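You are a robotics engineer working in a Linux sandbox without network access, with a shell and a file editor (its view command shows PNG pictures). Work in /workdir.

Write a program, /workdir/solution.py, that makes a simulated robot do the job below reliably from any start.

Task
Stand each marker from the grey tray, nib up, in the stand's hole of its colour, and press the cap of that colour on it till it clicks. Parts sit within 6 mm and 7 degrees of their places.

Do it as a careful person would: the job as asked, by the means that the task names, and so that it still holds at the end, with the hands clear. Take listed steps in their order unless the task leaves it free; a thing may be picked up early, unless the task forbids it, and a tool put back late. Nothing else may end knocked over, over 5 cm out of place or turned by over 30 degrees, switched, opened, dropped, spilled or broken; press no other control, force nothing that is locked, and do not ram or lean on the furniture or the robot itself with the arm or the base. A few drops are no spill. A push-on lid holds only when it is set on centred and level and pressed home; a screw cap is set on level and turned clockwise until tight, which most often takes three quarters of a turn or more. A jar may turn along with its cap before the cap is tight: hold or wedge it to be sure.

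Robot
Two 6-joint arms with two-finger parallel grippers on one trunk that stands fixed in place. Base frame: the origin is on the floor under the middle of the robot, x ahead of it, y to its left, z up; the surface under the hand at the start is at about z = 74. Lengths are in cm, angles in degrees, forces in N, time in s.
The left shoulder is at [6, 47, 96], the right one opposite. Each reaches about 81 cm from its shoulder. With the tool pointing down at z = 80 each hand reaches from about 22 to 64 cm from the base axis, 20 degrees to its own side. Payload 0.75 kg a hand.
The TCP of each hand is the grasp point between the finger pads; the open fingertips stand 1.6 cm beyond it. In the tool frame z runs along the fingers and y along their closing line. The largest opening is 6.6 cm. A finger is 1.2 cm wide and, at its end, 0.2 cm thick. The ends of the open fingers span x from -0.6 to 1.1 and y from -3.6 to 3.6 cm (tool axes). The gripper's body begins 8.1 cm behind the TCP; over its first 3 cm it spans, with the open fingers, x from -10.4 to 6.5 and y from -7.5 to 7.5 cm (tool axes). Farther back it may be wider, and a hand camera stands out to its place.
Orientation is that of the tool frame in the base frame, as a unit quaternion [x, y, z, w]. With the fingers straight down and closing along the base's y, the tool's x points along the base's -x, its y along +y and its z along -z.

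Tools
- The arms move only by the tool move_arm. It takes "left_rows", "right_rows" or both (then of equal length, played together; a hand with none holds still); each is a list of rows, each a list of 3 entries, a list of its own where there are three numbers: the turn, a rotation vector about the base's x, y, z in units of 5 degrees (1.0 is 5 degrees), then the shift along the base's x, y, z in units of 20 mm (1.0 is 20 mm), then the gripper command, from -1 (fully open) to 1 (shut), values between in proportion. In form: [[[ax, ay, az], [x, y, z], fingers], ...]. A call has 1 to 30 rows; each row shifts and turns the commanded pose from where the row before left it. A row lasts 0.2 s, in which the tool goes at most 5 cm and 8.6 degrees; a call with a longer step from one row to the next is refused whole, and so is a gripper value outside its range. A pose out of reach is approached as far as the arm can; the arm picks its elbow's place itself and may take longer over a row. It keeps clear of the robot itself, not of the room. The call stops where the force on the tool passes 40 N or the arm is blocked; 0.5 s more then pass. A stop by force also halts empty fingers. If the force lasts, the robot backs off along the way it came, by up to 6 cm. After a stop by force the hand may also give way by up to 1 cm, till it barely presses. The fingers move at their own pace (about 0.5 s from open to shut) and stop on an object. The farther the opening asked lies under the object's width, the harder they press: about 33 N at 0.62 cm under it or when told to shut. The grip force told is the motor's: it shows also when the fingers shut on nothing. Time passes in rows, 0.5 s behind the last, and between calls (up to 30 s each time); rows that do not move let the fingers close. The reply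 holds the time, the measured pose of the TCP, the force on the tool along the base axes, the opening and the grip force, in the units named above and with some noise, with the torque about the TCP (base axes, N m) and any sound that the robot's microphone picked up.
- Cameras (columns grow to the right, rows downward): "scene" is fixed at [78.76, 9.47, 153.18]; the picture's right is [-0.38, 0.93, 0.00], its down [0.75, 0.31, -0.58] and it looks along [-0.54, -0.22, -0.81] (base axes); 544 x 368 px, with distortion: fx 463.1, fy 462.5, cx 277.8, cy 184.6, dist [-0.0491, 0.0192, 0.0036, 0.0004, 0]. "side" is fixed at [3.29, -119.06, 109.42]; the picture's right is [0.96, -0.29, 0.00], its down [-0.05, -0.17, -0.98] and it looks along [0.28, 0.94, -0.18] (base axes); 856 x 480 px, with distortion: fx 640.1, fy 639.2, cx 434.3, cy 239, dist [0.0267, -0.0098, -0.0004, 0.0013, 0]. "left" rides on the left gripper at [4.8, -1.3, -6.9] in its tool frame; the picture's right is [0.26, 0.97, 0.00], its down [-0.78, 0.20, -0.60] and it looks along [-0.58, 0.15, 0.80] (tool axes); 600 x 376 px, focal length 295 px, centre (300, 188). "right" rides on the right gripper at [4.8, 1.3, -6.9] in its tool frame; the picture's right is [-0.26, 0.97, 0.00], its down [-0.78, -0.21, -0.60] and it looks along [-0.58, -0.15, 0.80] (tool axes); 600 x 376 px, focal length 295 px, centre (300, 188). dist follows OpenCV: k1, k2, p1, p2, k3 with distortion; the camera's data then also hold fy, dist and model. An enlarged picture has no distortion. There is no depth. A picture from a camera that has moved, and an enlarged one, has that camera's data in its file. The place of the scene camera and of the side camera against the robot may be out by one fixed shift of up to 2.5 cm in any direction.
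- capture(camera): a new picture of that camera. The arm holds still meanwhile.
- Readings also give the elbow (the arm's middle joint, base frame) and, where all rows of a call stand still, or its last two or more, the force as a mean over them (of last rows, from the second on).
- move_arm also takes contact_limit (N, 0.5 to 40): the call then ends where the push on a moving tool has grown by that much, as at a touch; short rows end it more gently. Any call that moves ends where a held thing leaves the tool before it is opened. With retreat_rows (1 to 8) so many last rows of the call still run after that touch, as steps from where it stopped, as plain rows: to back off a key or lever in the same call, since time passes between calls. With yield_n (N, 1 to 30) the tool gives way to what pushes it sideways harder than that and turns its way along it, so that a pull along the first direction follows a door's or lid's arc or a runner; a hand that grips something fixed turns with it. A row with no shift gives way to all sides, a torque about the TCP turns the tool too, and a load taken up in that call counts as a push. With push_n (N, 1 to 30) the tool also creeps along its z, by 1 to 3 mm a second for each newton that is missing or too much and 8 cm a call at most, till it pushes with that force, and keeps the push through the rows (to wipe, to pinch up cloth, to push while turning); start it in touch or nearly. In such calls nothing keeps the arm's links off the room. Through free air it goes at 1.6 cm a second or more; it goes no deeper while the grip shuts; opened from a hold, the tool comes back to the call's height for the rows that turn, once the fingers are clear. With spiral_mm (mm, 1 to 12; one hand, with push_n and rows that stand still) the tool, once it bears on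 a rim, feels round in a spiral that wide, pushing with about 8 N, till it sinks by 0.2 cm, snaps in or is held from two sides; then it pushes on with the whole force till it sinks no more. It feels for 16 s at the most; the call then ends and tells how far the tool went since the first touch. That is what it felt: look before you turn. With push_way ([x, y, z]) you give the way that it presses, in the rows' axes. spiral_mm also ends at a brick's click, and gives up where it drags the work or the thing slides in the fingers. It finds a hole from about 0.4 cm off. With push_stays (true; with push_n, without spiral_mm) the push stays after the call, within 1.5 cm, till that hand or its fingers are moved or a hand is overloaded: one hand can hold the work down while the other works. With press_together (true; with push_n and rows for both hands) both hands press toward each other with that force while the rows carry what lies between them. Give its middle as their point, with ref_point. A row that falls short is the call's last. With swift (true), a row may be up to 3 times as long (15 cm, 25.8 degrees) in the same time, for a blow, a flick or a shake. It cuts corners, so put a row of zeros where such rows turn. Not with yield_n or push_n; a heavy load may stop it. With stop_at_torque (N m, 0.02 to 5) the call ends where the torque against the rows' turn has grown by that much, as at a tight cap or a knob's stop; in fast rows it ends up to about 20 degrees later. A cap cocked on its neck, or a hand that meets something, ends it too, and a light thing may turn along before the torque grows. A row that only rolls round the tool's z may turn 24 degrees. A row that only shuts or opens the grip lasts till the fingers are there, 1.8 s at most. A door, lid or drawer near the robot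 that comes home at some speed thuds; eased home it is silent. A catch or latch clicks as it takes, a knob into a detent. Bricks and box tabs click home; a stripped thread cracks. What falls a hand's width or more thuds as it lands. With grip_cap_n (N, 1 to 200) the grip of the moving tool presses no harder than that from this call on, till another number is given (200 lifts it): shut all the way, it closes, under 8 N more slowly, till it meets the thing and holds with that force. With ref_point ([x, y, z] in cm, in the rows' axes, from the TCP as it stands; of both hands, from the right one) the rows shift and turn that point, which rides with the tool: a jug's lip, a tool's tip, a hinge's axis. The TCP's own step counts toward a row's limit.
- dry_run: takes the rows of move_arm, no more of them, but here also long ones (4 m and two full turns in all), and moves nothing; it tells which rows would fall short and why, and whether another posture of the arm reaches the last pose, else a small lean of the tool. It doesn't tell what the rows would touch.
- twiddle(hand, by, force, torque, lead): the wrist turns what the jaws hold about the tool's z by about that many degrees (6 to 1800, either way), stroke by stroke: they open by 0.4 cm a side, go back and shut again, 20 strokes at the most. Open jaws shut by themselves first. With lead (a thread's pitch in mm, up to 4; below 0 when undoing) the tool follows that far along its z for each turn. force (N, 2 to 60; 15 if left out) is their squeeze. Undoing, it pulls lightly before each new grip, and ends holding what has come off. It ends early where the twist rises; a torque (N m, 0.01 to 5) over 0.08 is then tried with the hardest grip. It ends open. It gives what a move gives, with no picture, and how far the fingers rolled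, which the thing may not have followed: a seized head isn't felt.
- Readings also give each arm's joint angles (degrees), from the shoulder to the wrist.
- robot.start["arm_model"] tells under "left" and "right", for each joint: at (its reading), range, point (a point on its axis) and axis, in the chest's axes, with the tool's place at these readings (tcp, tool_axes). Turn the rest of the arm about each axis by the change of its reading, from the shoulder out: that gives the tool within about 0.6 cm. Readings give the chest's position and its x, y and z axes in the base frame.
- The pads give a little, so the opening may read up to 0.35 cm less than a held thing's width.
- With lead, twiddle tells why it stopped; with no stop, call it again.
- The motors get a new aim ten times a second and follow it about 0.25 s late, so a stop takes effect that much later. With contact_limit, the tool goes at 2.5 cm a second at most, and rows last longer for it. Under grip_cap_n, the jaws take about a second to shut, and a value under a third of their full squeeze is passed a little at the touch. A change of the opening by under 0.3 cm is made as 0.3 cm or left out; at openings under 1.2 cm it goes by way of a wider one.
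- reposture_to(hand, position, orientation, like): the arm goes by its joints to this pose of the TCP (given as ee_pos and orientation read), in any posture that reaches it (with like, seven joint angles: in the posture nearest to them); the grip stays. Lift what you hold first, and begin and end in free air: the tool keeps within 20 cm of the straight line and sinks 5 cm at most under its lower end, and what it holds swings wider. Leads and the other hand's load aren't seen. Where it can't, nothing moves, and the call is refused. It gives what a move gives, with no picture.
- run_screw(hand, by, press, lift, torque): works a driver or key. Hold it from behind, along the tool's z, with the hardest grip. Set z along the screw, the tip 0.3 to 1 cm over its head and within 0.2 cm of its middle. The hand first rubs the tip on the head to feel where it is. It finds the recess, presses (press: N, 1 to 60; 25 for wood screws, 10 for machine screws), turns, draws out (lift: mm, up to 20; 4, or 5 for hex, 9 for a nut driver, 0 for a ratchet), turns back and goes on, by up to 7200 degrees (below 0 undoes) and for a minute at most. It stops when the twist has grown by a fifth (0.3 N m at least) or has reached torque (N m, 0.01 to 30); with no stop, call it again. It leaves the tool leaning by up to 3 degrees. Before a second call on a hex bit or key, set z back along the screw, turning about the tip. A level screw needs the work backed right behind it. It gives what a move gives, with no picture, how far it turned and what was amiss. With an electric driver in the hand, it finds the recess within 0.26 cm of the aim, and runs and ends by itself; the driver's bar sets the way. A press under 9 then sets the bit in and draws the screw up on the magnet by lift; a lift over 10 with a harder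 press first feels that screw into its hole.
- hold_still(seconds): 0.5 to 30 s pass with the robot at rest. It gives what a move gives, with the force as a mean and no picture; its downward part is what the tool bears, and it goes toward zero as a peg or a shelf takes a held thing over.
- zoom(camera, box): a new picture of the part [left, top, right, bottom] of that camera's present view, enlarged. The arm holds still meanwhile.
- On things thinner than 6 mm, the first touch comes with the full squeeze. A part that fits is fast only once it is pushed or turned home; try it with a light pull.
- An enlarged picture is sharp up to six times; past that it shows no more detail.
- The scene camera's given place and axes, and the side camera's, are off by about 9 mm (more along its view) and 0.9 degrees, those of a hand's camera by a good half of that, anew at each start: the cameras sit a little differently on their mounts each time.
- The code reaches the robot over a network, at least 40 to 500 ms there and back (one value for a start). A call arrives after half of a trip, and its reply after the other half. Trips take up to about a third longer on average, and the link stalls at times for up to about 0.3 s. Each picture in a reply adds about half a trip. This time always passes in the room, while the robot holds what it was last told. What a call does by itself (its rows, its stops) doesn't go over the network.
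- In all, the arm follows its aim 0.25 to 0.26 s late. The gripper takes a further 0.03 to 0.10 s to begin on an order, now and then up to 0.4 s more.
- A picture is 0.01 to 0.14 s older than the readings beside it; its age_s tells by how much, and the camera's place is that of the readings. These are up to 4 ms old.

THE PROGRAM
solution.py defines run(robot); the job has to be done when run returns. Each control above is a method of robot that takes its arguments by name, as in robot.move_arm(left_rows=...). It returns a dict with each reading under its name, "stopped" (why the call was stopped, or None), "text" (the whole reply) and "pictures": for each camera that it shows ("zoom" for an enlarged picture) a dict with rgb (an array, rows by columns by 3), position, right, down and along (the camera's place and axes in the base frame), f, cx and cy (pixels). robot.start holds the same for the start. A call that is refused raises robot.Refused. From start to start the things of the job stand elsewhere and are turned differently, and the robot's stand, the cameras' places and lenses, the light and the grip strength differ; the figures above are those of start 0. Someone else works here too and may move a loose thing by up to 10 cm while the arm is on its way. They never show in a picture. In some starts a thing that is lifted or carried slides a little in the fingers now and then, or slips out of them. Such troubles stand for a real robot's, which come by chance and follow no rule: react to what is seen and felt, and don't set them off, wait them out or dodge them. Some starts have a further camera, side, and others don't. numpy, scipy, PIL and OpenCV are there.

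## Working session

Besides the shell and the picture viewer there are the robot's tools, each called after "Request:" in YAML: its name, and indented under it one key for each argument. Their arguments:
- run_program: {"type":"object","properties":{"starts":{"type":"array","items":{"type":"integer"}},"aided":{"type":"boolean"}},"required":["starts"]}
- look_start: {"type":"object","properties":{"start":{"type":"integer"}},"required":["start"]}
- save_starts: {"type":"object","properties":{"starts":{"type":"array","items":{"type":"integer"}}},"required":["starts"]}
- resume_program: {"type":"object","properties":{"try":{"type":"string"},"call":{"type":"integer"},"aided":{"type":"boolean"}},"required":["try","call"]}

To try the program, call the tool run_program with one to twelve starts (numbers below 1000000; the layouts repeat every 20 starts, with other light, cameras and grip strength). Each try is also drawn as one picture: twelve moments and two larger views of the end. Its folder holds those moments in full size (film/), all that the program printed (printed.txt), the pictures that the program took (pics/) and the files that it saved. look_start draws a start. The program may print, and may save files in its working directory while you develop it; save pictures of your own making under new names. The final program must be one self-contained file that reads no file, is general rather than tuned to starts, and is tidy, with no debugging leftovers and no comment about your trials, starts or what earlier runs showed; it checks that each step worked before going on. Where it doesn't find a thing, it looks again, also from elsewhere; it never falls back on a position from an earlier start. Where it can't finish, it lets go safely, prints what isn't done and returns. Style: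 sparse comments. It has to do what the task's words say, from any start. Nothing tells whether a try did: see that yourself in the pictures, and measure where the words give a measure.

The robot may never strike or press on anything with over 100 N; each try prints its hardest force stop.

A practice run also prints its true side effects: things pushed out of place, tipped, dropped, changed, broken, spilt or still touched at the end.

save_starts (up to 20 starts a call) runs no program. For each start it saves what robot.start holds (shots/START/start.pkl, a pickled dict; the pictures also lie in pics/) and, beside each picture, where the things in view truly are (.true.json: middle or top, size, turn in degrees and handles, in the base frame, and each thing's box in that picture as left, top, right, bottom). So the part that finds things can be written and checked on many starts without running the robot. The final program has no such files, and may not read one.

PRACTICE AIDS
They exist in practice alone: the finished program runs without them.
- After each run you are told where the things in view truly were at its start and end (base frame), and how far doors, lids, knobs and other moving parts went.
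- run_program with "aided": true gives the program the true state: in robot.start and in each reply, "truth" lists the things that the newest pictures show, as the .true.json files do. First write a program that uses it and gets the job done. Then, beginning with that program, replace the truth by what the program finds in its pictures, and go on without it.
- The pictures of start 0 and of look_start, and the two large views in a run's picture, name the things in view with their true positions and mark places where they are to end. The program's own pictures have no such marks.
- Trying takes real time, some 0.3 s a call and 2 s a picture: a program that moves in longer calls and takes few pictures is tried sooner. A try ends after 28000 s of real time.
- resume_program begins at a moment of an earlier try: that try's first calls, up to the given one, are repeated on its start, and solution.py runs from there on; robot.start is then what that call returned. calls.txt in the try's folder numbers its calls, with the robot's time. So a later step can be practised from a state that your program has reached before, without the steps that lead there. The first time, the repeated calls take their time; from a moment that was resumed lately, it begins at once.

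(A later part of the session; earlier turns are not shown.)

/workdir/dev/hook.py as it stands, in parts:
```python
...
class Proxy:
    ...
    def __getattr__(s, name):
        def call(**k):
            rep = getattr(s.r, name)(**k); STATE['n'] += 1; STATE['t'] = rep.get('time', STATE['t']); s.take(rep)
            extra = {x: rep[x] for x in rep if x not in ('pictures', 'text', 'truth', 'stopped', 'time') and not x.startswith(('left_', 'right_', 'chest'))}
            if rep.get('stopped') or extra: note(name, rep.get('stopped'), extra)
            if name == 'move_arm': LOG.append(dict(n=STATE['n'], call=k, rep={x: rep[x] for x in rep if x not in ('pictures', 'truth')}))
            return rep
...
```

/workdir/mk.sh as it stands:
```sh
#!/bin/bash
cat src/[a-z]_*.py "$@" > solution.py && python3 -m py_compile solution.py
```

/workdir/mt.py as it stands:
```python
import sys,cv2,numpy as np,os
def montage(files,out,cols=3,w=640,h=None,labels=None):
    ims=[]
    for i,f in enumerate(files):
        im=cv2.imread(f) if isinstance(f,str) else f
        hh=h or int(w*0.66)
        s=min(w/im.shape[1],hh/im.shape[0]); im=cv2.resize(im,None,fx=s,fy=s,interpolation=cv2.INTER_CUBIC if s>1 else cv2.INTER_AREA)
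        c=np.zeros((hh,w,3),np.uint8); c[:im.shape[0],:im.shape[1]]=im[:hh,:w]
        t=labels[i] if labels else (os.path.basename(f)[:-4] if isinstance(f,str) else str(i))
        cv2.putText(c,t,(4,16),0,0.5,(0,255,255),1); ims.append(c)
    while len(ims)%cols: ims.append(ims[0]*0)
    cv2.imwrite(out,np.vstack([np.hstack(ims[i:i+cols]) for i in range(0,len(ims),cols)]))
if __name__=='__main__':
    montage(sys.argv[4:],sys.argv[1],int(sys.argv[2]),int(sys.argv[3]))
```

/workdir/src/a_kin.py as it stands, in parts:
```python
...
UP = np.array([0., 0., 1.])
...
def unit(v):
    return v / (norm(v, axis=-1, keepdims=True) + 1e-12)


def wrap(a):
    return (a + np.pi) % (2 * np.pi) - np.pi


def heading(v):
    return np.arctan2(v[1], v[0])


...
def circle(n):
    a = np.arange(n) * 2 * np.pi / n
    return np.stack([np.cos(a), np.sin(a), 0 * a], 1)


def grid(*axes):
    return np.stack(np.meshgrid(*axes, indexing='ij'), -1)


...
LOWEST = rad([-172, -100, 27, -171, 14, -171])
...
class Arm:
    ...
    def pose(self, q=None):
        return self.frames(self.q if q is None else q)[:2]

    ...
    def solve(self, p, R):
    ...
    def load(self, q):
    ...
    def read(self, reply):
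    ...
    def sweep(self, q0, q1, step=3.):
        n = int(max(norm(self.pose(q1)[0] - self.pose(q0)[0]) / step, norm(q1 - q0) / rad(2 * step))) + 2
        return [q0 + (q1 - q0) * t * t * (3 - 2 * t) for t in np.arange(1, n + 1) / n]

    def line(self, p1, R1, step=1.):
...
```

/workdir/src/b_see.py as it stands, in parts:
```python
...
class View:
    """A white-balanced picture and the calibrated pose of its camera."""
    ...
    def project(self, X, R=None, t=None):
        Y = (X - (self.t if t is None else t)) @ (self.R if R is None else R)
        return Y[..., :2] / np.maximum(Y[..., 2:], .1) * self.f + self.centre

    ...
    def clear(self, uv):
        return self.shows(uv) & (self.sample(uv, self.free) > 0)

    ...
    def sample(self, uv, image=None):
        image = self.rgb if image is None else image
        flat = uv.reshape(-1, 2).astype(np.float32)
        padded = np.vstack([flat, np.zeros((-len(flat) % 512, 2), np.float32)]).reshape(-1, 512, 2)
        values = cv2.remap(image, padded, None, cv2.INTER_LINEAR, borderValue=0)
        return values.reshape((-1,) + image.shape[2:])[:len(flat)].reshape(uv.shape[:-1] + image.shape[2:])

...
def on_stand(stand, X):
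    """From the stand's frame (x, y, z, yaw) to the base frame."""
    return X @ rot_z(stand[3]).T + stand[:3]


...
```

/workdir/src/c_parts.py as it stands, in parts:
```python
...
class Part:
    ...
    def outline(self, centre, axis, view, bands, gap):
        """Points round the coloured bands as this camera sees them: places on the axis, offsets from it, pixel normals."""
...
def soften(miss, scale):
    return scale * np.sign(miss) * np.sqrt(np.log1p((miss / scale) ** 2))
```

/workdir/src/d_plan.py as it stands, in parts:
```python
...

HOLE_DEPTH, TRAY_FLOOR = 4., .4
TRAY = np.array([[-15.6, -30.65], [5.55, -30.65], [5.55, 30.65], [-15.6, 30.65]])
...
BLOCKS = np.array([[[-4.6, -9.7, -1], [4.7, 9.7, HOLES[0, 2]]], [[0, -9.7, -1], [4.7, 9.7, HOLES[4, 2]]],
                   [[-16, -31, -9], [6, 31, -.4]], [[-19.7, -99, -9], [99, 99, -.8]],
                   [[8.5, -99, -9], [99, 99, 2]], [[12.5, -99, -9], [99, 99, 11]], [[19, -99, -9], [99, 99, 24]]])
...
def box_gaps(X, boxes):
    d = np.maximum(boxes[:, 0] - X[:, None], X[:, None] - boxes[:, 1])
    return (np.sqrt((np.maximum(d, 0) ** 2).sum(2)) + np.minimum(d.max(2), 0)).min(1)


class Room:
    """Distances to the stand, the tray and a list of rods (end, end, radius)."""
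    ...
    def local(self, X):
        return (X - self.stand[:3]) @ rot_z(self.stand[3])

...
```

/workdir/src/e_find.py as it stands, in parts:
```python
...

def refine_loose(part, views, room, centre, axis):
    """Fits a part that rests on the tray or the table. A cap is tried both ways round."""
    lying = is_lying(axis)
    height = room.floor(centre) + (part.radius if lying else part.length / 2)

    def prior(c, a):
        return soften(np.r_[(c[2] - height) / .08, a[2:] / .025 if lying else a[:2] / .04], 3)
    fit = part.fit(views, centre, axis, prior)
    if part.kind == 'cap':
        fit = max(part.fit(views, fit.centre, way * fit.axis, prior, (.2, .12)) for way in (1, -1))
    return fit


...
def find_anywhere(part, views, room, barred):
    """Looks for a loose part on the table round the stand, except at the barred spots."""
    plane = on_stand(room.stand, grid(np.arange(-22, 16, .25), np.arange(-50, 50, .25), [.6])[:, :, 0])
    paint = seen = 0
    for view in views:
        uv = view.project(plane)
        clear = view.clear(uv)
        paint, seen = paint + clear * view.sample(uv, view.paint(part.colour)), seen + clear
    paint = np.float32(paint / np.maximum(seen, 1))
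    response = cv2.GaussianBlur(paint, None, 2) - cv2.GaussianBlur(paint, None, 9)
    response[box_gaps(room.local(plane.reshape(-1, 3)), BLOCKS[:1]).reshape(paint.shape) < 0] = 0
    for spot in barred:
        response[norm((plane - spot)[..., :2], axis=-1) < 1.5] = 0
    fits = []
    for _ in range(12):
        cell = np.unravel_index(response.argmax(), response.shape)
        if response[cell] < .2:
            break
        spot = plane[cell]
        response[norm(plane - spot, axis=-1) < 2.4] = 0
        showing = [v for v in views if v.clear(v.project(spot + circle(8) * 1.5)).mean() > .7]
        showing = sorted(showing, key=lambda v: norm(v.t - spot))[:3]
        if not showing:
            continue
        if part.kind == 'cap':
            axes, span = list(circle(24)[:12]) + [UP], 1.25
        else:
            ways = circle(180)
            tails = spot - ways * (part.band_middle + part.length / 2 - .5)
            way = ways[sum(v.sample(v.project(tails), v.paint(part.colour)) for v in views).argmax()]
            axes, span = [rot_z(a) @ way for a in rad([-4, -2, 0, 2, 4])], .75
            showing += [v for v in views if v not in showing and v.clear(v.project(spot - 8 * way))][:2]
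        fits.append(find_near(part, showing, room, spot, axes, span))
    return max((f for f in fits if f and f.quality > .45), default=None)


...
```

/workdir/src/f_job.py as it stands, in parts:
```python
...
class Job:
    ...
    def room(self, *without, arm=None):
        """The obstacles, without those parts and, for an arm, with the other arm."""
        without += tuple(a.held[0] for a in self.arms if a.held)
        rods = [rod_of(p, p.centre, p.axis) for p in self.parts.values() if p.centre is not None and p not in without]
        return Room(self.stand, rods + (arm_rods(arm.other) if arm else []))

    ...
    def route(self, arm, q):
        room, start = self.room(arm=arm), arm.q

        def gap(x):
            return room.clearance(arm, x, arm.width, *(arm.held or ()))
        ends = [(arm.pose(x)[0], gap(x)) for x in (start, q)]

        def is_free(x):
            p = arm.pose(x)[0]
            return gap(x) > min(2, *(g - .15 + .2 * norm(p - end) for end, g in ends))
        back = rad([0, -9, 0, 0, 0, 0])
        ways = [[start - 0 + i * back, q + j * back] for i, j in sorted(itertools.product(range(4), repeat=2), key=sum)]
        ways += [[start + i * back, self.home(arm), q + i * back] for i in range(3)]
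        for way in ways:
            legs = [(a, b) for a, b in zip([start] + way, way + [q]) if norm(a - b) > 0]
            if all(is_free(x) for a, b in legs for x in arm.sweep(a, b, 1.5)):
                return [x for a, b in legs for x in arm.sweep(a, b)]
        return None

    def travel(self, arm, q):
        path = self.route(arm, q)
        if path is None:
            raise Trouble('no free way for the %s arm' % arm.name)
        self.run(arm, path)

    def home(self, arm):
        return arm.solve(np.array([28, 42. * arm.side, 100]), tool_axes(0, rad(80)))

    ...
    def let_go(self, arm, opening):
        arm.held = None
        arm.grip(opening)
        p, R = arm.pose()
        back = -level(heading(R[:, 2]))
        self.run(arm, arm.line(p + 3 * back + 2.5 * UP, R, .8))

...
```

View /workdir/view/a.png

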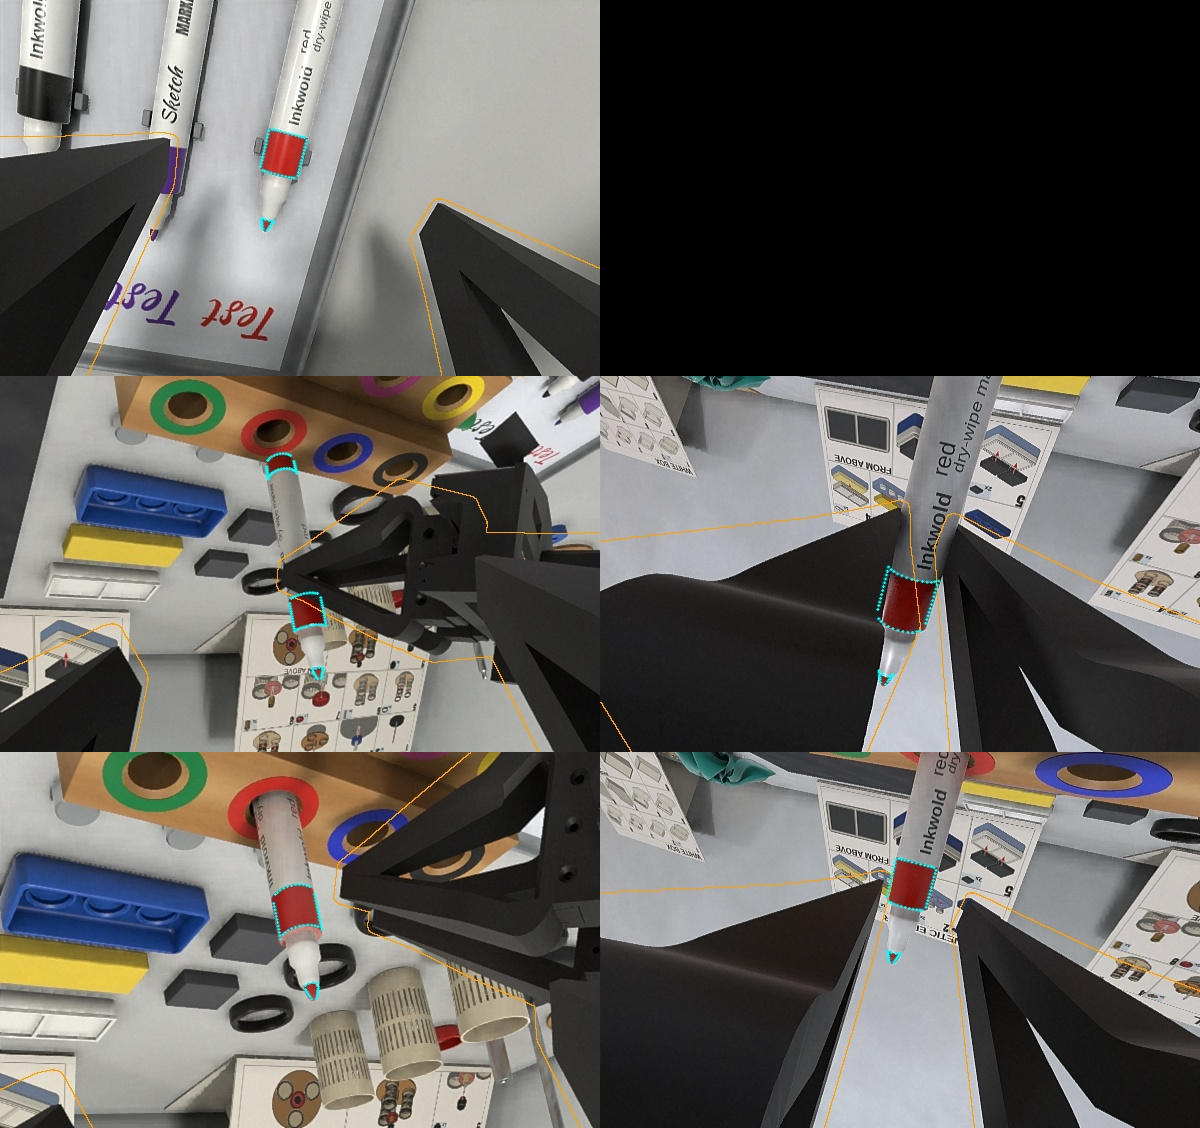

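```bash
cd /workdir && sed -i "s/and not x.startswith(('left_', 'right_', 'chest'))/and not x.startswith(('left', 'right', 'chest', 'taken'))/" dev/hook.py; grep -v "joints allow\|'taken'" runs/007_start0/log.txt | cut -c1-330 | head -40
```

```text
[47 140s] > survey (17, array([49.55, -6.56, 74.47, -0.01]), np.float64(0.4), [(array([-0.89, -0.13,  0.13,  1.92, -0.63,  2.02]), array([ 0.29, -0.05,  0.15]), array([-0.25, -0.54,  0.66])), (array([-0.94, -0.2 ,  0.2 ,  2.45,  0.43, -1.41]), array([-0.64, -0.14, -0.13]), array([-0.02,  0.01,  0.38]))])
[64 170s] survey red marker q 0.87 c [41.48 20.99 75.31] yaw -0 tilt 90.2 | err [-0.02 -0.01  0.11] tyaw -90.0 ttilt 90
[64 170s] survey red cap q 0.88 c [ 40.49 -10.54  75.22] yaw 140 tilt 88.6 | err [-0.01 -0.04  0.02] tyaw 140.0 ttilt 91
[64 170s] survey blue marker q 0.80 c [ 41.23 -34.06  75.31] yaw -0 tilt 90.8 | err [-0.27 -0.06  0.11] tyaw -90.0 ttilt 90
[64 170s] survey blue cap q 0.88 c [ 31.89 -10.7   74.76] yaw 111 tilt 88.3 | err [-0.11 -0.   -0.04] tyaw 111.0 ttilt 91
[64 170s] survey green marker q 0.66 c [ 41.29 -25.04  75.25] yaw -1 tilt 90.3 | err [-0.21 -0.04  0.05] tyaw -90.0 ttilt 90
[64 170s] survey green cap q 0.63 c [51.19  6.82 75.23] yaw 95 tilt 90.2 | err [-0.01 -0.08  0.03] tyaw 95.0 ttilt 91
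[64 170s] survey black marker NONE [41.5, 12.0, 75.2]
[64 170s] survey black cap q 0.71 c [ 51.2  -25.71  75.17] yaw 84 tilt 72.0 | err [-0.1  -0.11 -0.03] tyaw -107.0 ttilt 91
[64 170s] survey purple marker q 0.66 c [42.18 16.47 75.16] yaw -0 tilt 90.4 | err [-0.02 -0.03  0.06] tyaw -90.0 ttilt 90
[64 170s] survey purple cap q 0.72 c [36.59 -7.32 75.11] yaw 145 tilt 75.8 | err [-0.01 -0.02  0.01] tyaw 140.0 ttilt 91
[64 170s] survey pink marker q 0.77 c [ 42.05 -20.52  75.16] yaw -0 tilt 90.1 | err [-0.15 -0.02  0.06] tyaw -90.0 ttilt 90
[64 170s] survey pink cap q 0.91 c [ 39.54 -39.42  74.85] yaw -3 tilt 91.0 | err [-0.26 -0.12  0.15] tyaw -6.0 ttilt 91
[64 170s] survey orange marker q 0.68 c [ 41.98 -29.54  75.17] yaw -0 tilt 90.7 | err [-0.22 -0.04  0.07] tyaw -90.0 ttilt 90
[64 170s] survey orange cap q 0.90 c [42.79 -6.14 75.14] yaw 129 tilt 86.7 | err [-0.01 -0.04  0.04] tyaw 124.0 ttilt 91
[64 170s] survey yellow marker q 0.70 c [42.17  7.45 75.17] yaw -0 tilt 89.9 | err [-0.03 -0.05  0.07] tyaw -90.0 ttilt 90
[64 170s] survey yellow cap q 0.79 c [32.54 -7.28 74.84] yaw 85 tilt 90.2 | err [-0.06  0.02  0.14] tyaw 83.0 ttilt 91
[66 178s] zoom None {'1.25 times; it has an f, cx and cy of its own': ''}
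[66 178s] near red marker q 0.85 c [41.42 20.93 75.32] yaw -0 tilt 89.3 | err [-0.08 -0.07  0.12] tyaw -90.0 ttilt 90
[66 178s] > take red marker left cost 0.8 open 2.68 c [1.09 0.   1.29] tilt 20 q [-31.  47.  78. -10.  72. -26.]
[68 182s] settle 0 [ 0.01 -0.02 -0.07] 0.05
[69 184s] settle 0 [ 0.   -0.1  -0.03] 0.13
[75 200s] zoom None {'1.70 times; it has an f, cx and cy of its own': ''}
[76 200s] held red marker q 0.80 c [51.72 -9.15 87.97] yaw -60 tilt 0.6 | err [-0.18 -0.15  0.07] tyaw -118.0 ttilt 1
[76 200s]    slid [-0.08 -0.02 -0.09] [-0.08  0.6   0.21]
[79 205s] settle 2 [0.05 0.04 0.03] 0.76
[81 209s] > let_go 1.48 [51.1  -8.57 83.8 ] [ -59.   61.   59.  102.   32. -116.]
[84 212s] zoom None {'2.34 times; it has an f, cx and cy of its own': ''}
[85 212s] standing red marker q 0.77 c [51.69 -8.98 82.46] yaw 178 tilt 0.4 | err [-0.21 -0.18  0.06] tyaw -119.0 ttilt 0
[85 212s]    foot [-0.11 -0.01 -3.86]
Traceback (most recent call last):
  File "solution.py", line 1268, in run
    job.stand_marker(job.parts['marker', c]); job.cap_marker(job.parts['cap', c])
                                              ~~~~~~~~~~~~~~^^^^^^^^^^^^^^^^^^^^^
  File "solution.py", line 1145, in cap_marker
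    arm = self.pick(cap, lambda: self.direct_pick(cap, cap.centre, cap.axis))
  File "solution.py", line 1038, in pick
    self.hover(part, move)
    ~~~~~~~~~~^^^^^^^^^^^^
  File "solution.py", line 1017, in hover
```

```bash
cd /workdir && cat > dev/ld.py <<'E'
import sys,pickle,glob,time; sys.path.insert(0,'.')
exec(''.join(open(f).read() for f in sorted(glob.glob('src/[a-z]_*.py'))))
from mt import montage
np.set_printoptions(precision=2,suppress=True,linewidth=190)
def mk(d):
    v=View.__new__(View); v.__dict__.update(d); v.rgb=d['rgb'].astype(np.float32)/150; v.paints={}; return v
def bgr(v,g=200): return np.clip(v.rgb[...,::-1]*g,0,255).astype(np.uint8).copy()
def draw(v,part,f,bands=None):
    im=bgr(v); e=cv2.morphologyEx(v.free,cv2.MORPH_GRADIENT,np.ones((2,2),np.uint8)); im[e>0]=(0,160,255)
    if f:
        s,o,n=part.outline(f.centre,f.axis,v,bands or part.bands,.15)
        for u in np.clip(v.project(f.centre+s*f.axis+o),-999,999): cv2.circle(im,(int(u[0]*8),int(u[1]*8)),6,(255,255,0),-1,cv2.LINE_AA,3)
    return im
E
cat > dev/sv1.py <<'E'
exec(open('dev/ld.py').read())
D,stand,T=pickle.load(open(sys.argv[1],'rb')); V=[mk(d) for d in D]; room=Room(stand,[])
montage([draw(v,None,None) for v in V],'view/a.png',3,600,376)
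plane = on_stand(room.stand, grid(np.arange(-22, 16, .25), np.arange(-50, 50, .25), [.6])[:, :, 0])
paint=seen=0
for view in V:
    uv=view.project(plane); clear=view.clear(uv); paint,seen=paint+clear*view.sample(uv,view.paint('black')),seen+clear
paint=np.float32(paint/np.maximum(seen,1)); response = cv2.GaussianBlur(paint, None, 2) - cv2.GaussianBlur(paint, None, 9)
im=cv2.resize(np.hstack([np.vstack([paint*255,np.clip(response*400,0,255)]),np.vstack([seen*40,seen*0])]).astype(np.uint8),None,fx=2.25,fy=1.5)
A=cv2.imread('view/a.png'); cv2.imwrite('view/a.png',np.vstack([A,cv2.cvtColor(im,cv2.COLOR_GRAY2BGR)]))
E
python3 dev/sv1.py runs/007_start0/s0064.pkl
```

```text
(no output)
```

View /workdir/view/a.png

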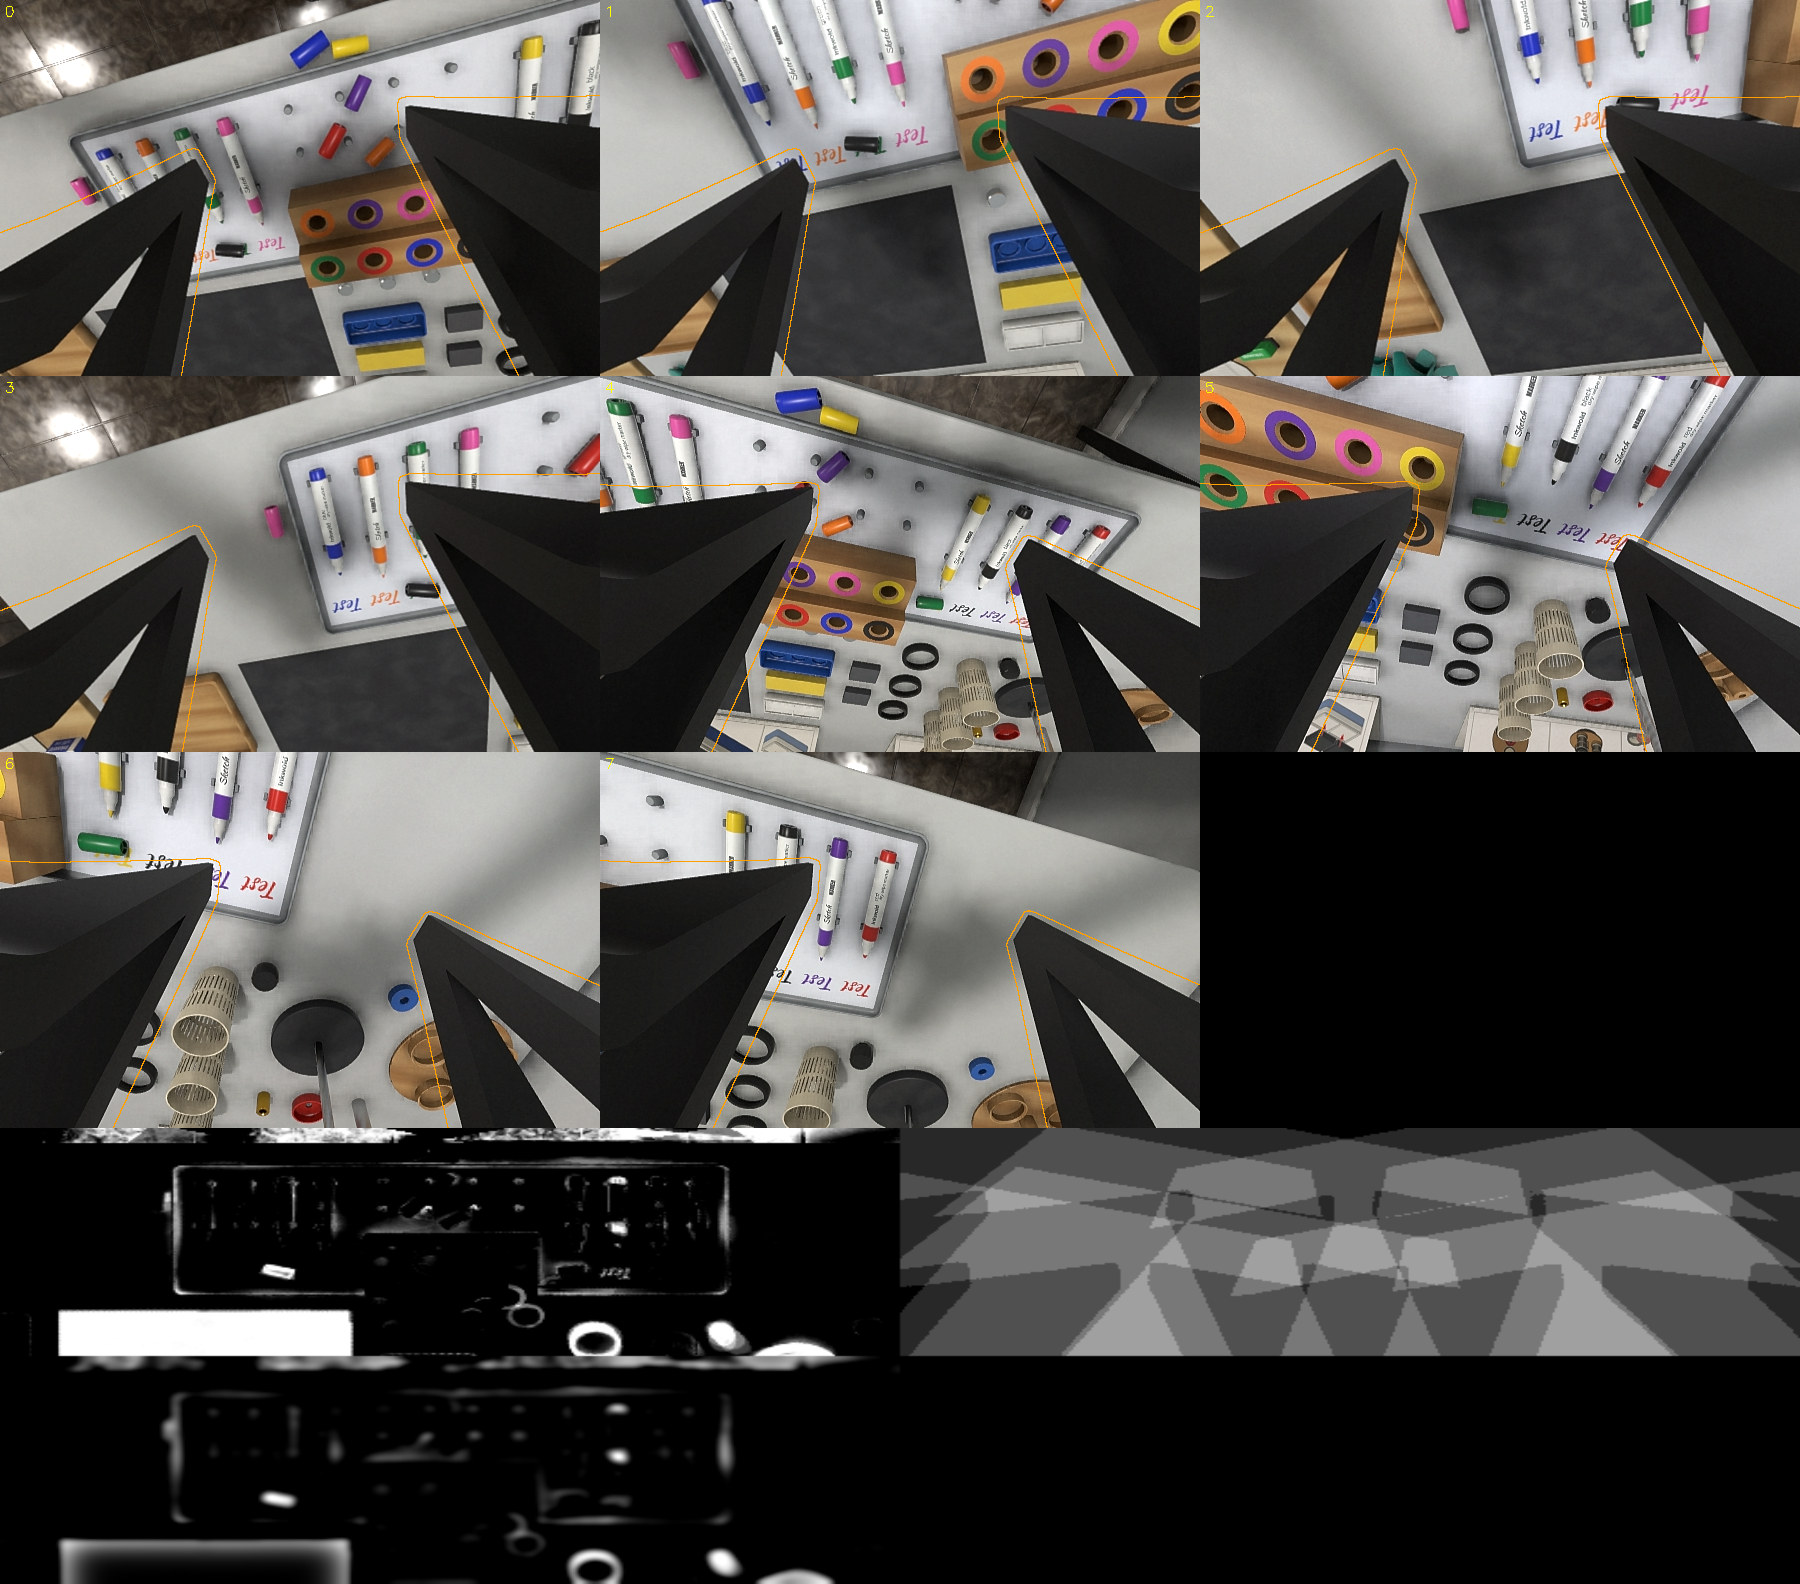

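```bash
cd /workdir && python3 - <<'E'
s=open('/workdir/src/e_find.py').read()
s=s.replace("""    paint = np.float32(paint / np.maximum(seen, 1))
    response = cv2.GaussianBlur(paint, None, 2) - cv2.GaussianBlur(paint, None, 9)
    response[box_gaps(room.local(plane.reshape(-1, 3)), BLOCKS[:1]).reshape(paint.shape) < 0] = 0
""","""    paint = cv2.morphologyEx(np.float32(paint / np.maximum(seen, 1)), cv2.MORPH_CLOSE, disc(2))
    blobs = cv2.morphologyEx(paint, cv2.MORPH_OPEN, disc(3)) - cv2.morphologyEx(paint, cv2.MORPH_OPEN, disc(13))
    blobs[box_gaps(room.local(plane.reshape(-1, 3)), BLOCKS[:1]).reshape(paint.shape) < 0] = 0
    response = cv2.GaussianBlur(blobs, None, 2)
""")
s=s.replace("np.arange(-22, 16, .25)","np.arange(-20, 16, .25)")
s=s.replace("""            ways = circle(180)
            tails = spot - ways * (part.band_middle + part.length / 2 - .5)
            way = ways[sum(v.sample(v.project(tails), v.paint(part.colour)) for v in views).argmax()]
""","""            apart = np.abs(norm(plane - spot, axis=-1) - (part.band_middle + part.length / 2 - .6)) < .6
            way = unit(spot - plane[apart][blurred[apart].argmax()])
""").replace("    response = cv2.GaussianBlur(blobs, None, 2)\n","    blurred = cv2.GaussianBlur(blobs, None, 2)\n    response = blurred.copy()\n")
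s=s.replace("def refine_loose","""def disc(cells):
    return cv2.getStructuringElement(cv2.MORPH_ELLIPSE, (cells, cells))


def refine_loose""")
s=s.replace("return soften(np.r_[(c[2] - height) / .08, a[2:] / .025 if lying else a[:2] / .04], 3)","return soften(np.r_[(c[2] - height) / .08, a[2:] / .02 if lying else a[:2] / .04], 8)")
s=s.replace("for _ in range(12):","for _ in range(16):").replace("if response[cell] < .2:","if response[cell] < .3:")
open('/workdir/src/e_find.py','w').write(s)
s=open('/workdir/src/f_job.py').read()
a=s.index("        ends = [(arm.pose(x)[0]"); b=s.index("    def travel(self")
s=s[:a]+'''        ends = [(arm.pose(x)[0], gap(x)) for x in (start, q)]

        def is_free(x, margin):
            p = arm.pose(x)[0]
            return gap(x) > min(margin, *(g - .15 + .1 * margin * max(0, norm(p - end) - 2) for end, g in ends))

        def lifts(x):
            p, R = arm.pose(x)
            raised = [x] + [y for h in (1, 2, 3) for y in (arm.solve(p + 5 * h * UP, R), x - rad([0, 8 * h, 0, 0, 0, 0]))]
            return [y for y in raised if y is not None and y[1] > LOWEST[1]]
        for margin in (2, .8):
            outs, ins = ([y for y in lifts(x) if all(is_free(z, margin) for z in arm.sweep(x, y, 1.5))] for x in (start, q))
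            ways = [[a, b] for a in outs for b in ins] + [[a, self.home(arm), b] for a in outs[-2:] for b in ins[-2:]]
            ways = [[(a, b) for a, b in zip([start] + way, way + [q]) if norm(a - b) > 0] for way in ways]
            for legs in sorted(ways, key=lambda legs: sum(norm(a - b) + .1 for a, b in legs)):
                if all(is_free(x, margin) for a, b in legs for x in arm.sweep(a, b, 1.5)):
                    return [x for a, b in legs for x in arm.sweep(a, b)]
        return None

'''+s[b:]
s=s.replace("arm.line(p + 3 * back + 2.5 * UP, R, .8)","arm.line(p + 4 * back + 3 * UP, R, .8)")
open('/workdir/src/f_job.py','w').write(s)
s=open('/workdir/src/d_plan.py').read()
s=s.replace("HOLE_DEPTH, TRAY_FLOOR = 4., .4","HOLE_DEPTH, TRAY_FLOOR = 3.9, .4")
open('/workdir/src/d_plan.py','w').write(s)
E
sed -i "s/extra = {x: rep\[x\] for x in rep if /extra = {x: rep[x] for x in rep if name != 'zoom' and /" dev/hook.py
cat > dev/sv2.py <<'E'
exec(open('dev/ld.py').read())
for fn in sys.argv[1:]:
  D,stand,T=pickle.load(open(fn,'rb')); V=[mk(d) for d in D]; room=Room(stand,[]); t0=time.time(); out=[]
  for n,t in T.items():
    w=n.split(); p=Part(w[-1],w[0]); f=find_anywhere(p,V,room,[])
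    if not f: out.append(f'{p.name} NONE'); continue
    e=norm(f.centre-t['centre']); dy=deg(wrap(heading(f.axis)-rad(t['yaw']+(90 if p.kind=='marker' else 0)))) if t['tilt']>45 else deg(np.arccos(f.axis[2]))
    if e>.35 or abs(dy)>6 or f.quality<.55 or .1<abs(f.axis[2])<.9: out.append(f'{p.name} q{f.quality:.2f} e{e:.2f} dyaw{dy:.0f} z{f.axis[2]:.2f}')
  print(fn,len(T),round(time.time()-t0,1),'; '.join(out))
E
python3 dev/sv2.py runs/007_start0/s0064.pkl; ./mk.sh dev/hook.py dev/t1.py
```

```text
runs/007_start0/s0064.pkl 16 4.7 green cap q0.63 e0.16 dyaw178 z0.01; purple cap q0.69 e0.05 dyaw-177 z-0.02
```

Request:
run_program:
  starts: [0]
  aided: true

```text
start 0: the program ran to its end; ended at 400 s after 175 calls; force stops 1, the hardest at 49 N; side effects: none; picture: runs/008_start0/film.png
truly, at the start (base frame, cm): yellow sketch marker middle [42.2, 7.5, 75.1], turned -90.0 degrees; pink sketch marker middle [42.2, -20.5, 75.1], turned -90.0 degrees; purple sketch marker middle [42.2, 16.5, 75.1], turned -90.0 degrees; orange sketch marker middle [42.2, -29.5, 75.1], turned -90.0 degrees; black whiteboard marker middle [41.5, 12.0, 75.2], turned -90.0 degrees; blue whiteboard marker middle [41.5, -34.0, 75.2], turned -90.0 degrees; red whiteboard marker middle [41.5, 21.0, 75.2], turned -90.0 degrees; green whiteboard marker middle [41.5, -25.0, 75.2], turned -90.0 degrees; black cap middle [51.3, -25.6, 75.2], turned -107.0 degrees; blue cap middle [32.0, -10.7, 74.8], turned 111.0 degrees; red cap middle [40.5, -10.5, 75.2], turned 140.0 degrees; green cap middle [51.2, 6.9, 75.2], turned 95.0 degrees; yellow cap middle [32.6, -7.3, 74.7], turned 83.0 degrees; pink cap middle [39.8, -39.3, 74.7], turned -6.0 degrees; purple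 cap middle [36.6, -7.3, 75.1], turned 140.0 degrees; orange cap middle [42.8, -6.1, 75.1], turned 124.0 degrees
truly, at the end (base frame, cm): yellow sketch marker middle [42.2, 7.5, 75.1], turned -90.0 degrees; pink sketch marker middle [42.2, -20.5, 75.1], turned -90.0 degrees; purple sketch marker middle [42.2, 16.5, 75.1], turned -90.0 degrees; orange sketch marker middle [42.2, -29.5, 75.1], turned -90.0 degrees; black whiteboard marker middle [52.0, 0.7, 82.4], turned -111.0 degrees; blue whiteboard marker middle [41.5, -34.0, 75.2], turned -90.0 degrees; red whiteboard marker middle [52.0, -8.8, 82.4], turned -116.0 degrees; green whiteboard marker middle [41.5, -25.0, 75.2], turned -90.0 degrees; black cap middle [52.0, 0.7, 87.4], turned -161.0 degrees; blue cap middle [32.0, -10.7, 74.8], turned 111.0 degrees; red cap middle [52.0, -8.8, 87.4], turned -174.0 degrees; green cap middle [51.2, 6.9, 75.2], turned 95.0 degrees; yellow cap middle [32.6, -7.3, 74.7], turned 83.0 degrees; pink cap middle [39.8, -39.3, 74.7], turned -6.0 degrees; purple cap middle [36.6, -7.3, 75.1], turned 138.0 degrees; orange cap middle [42.8, -6.1, 75.1], turned 120.0 degrees
```

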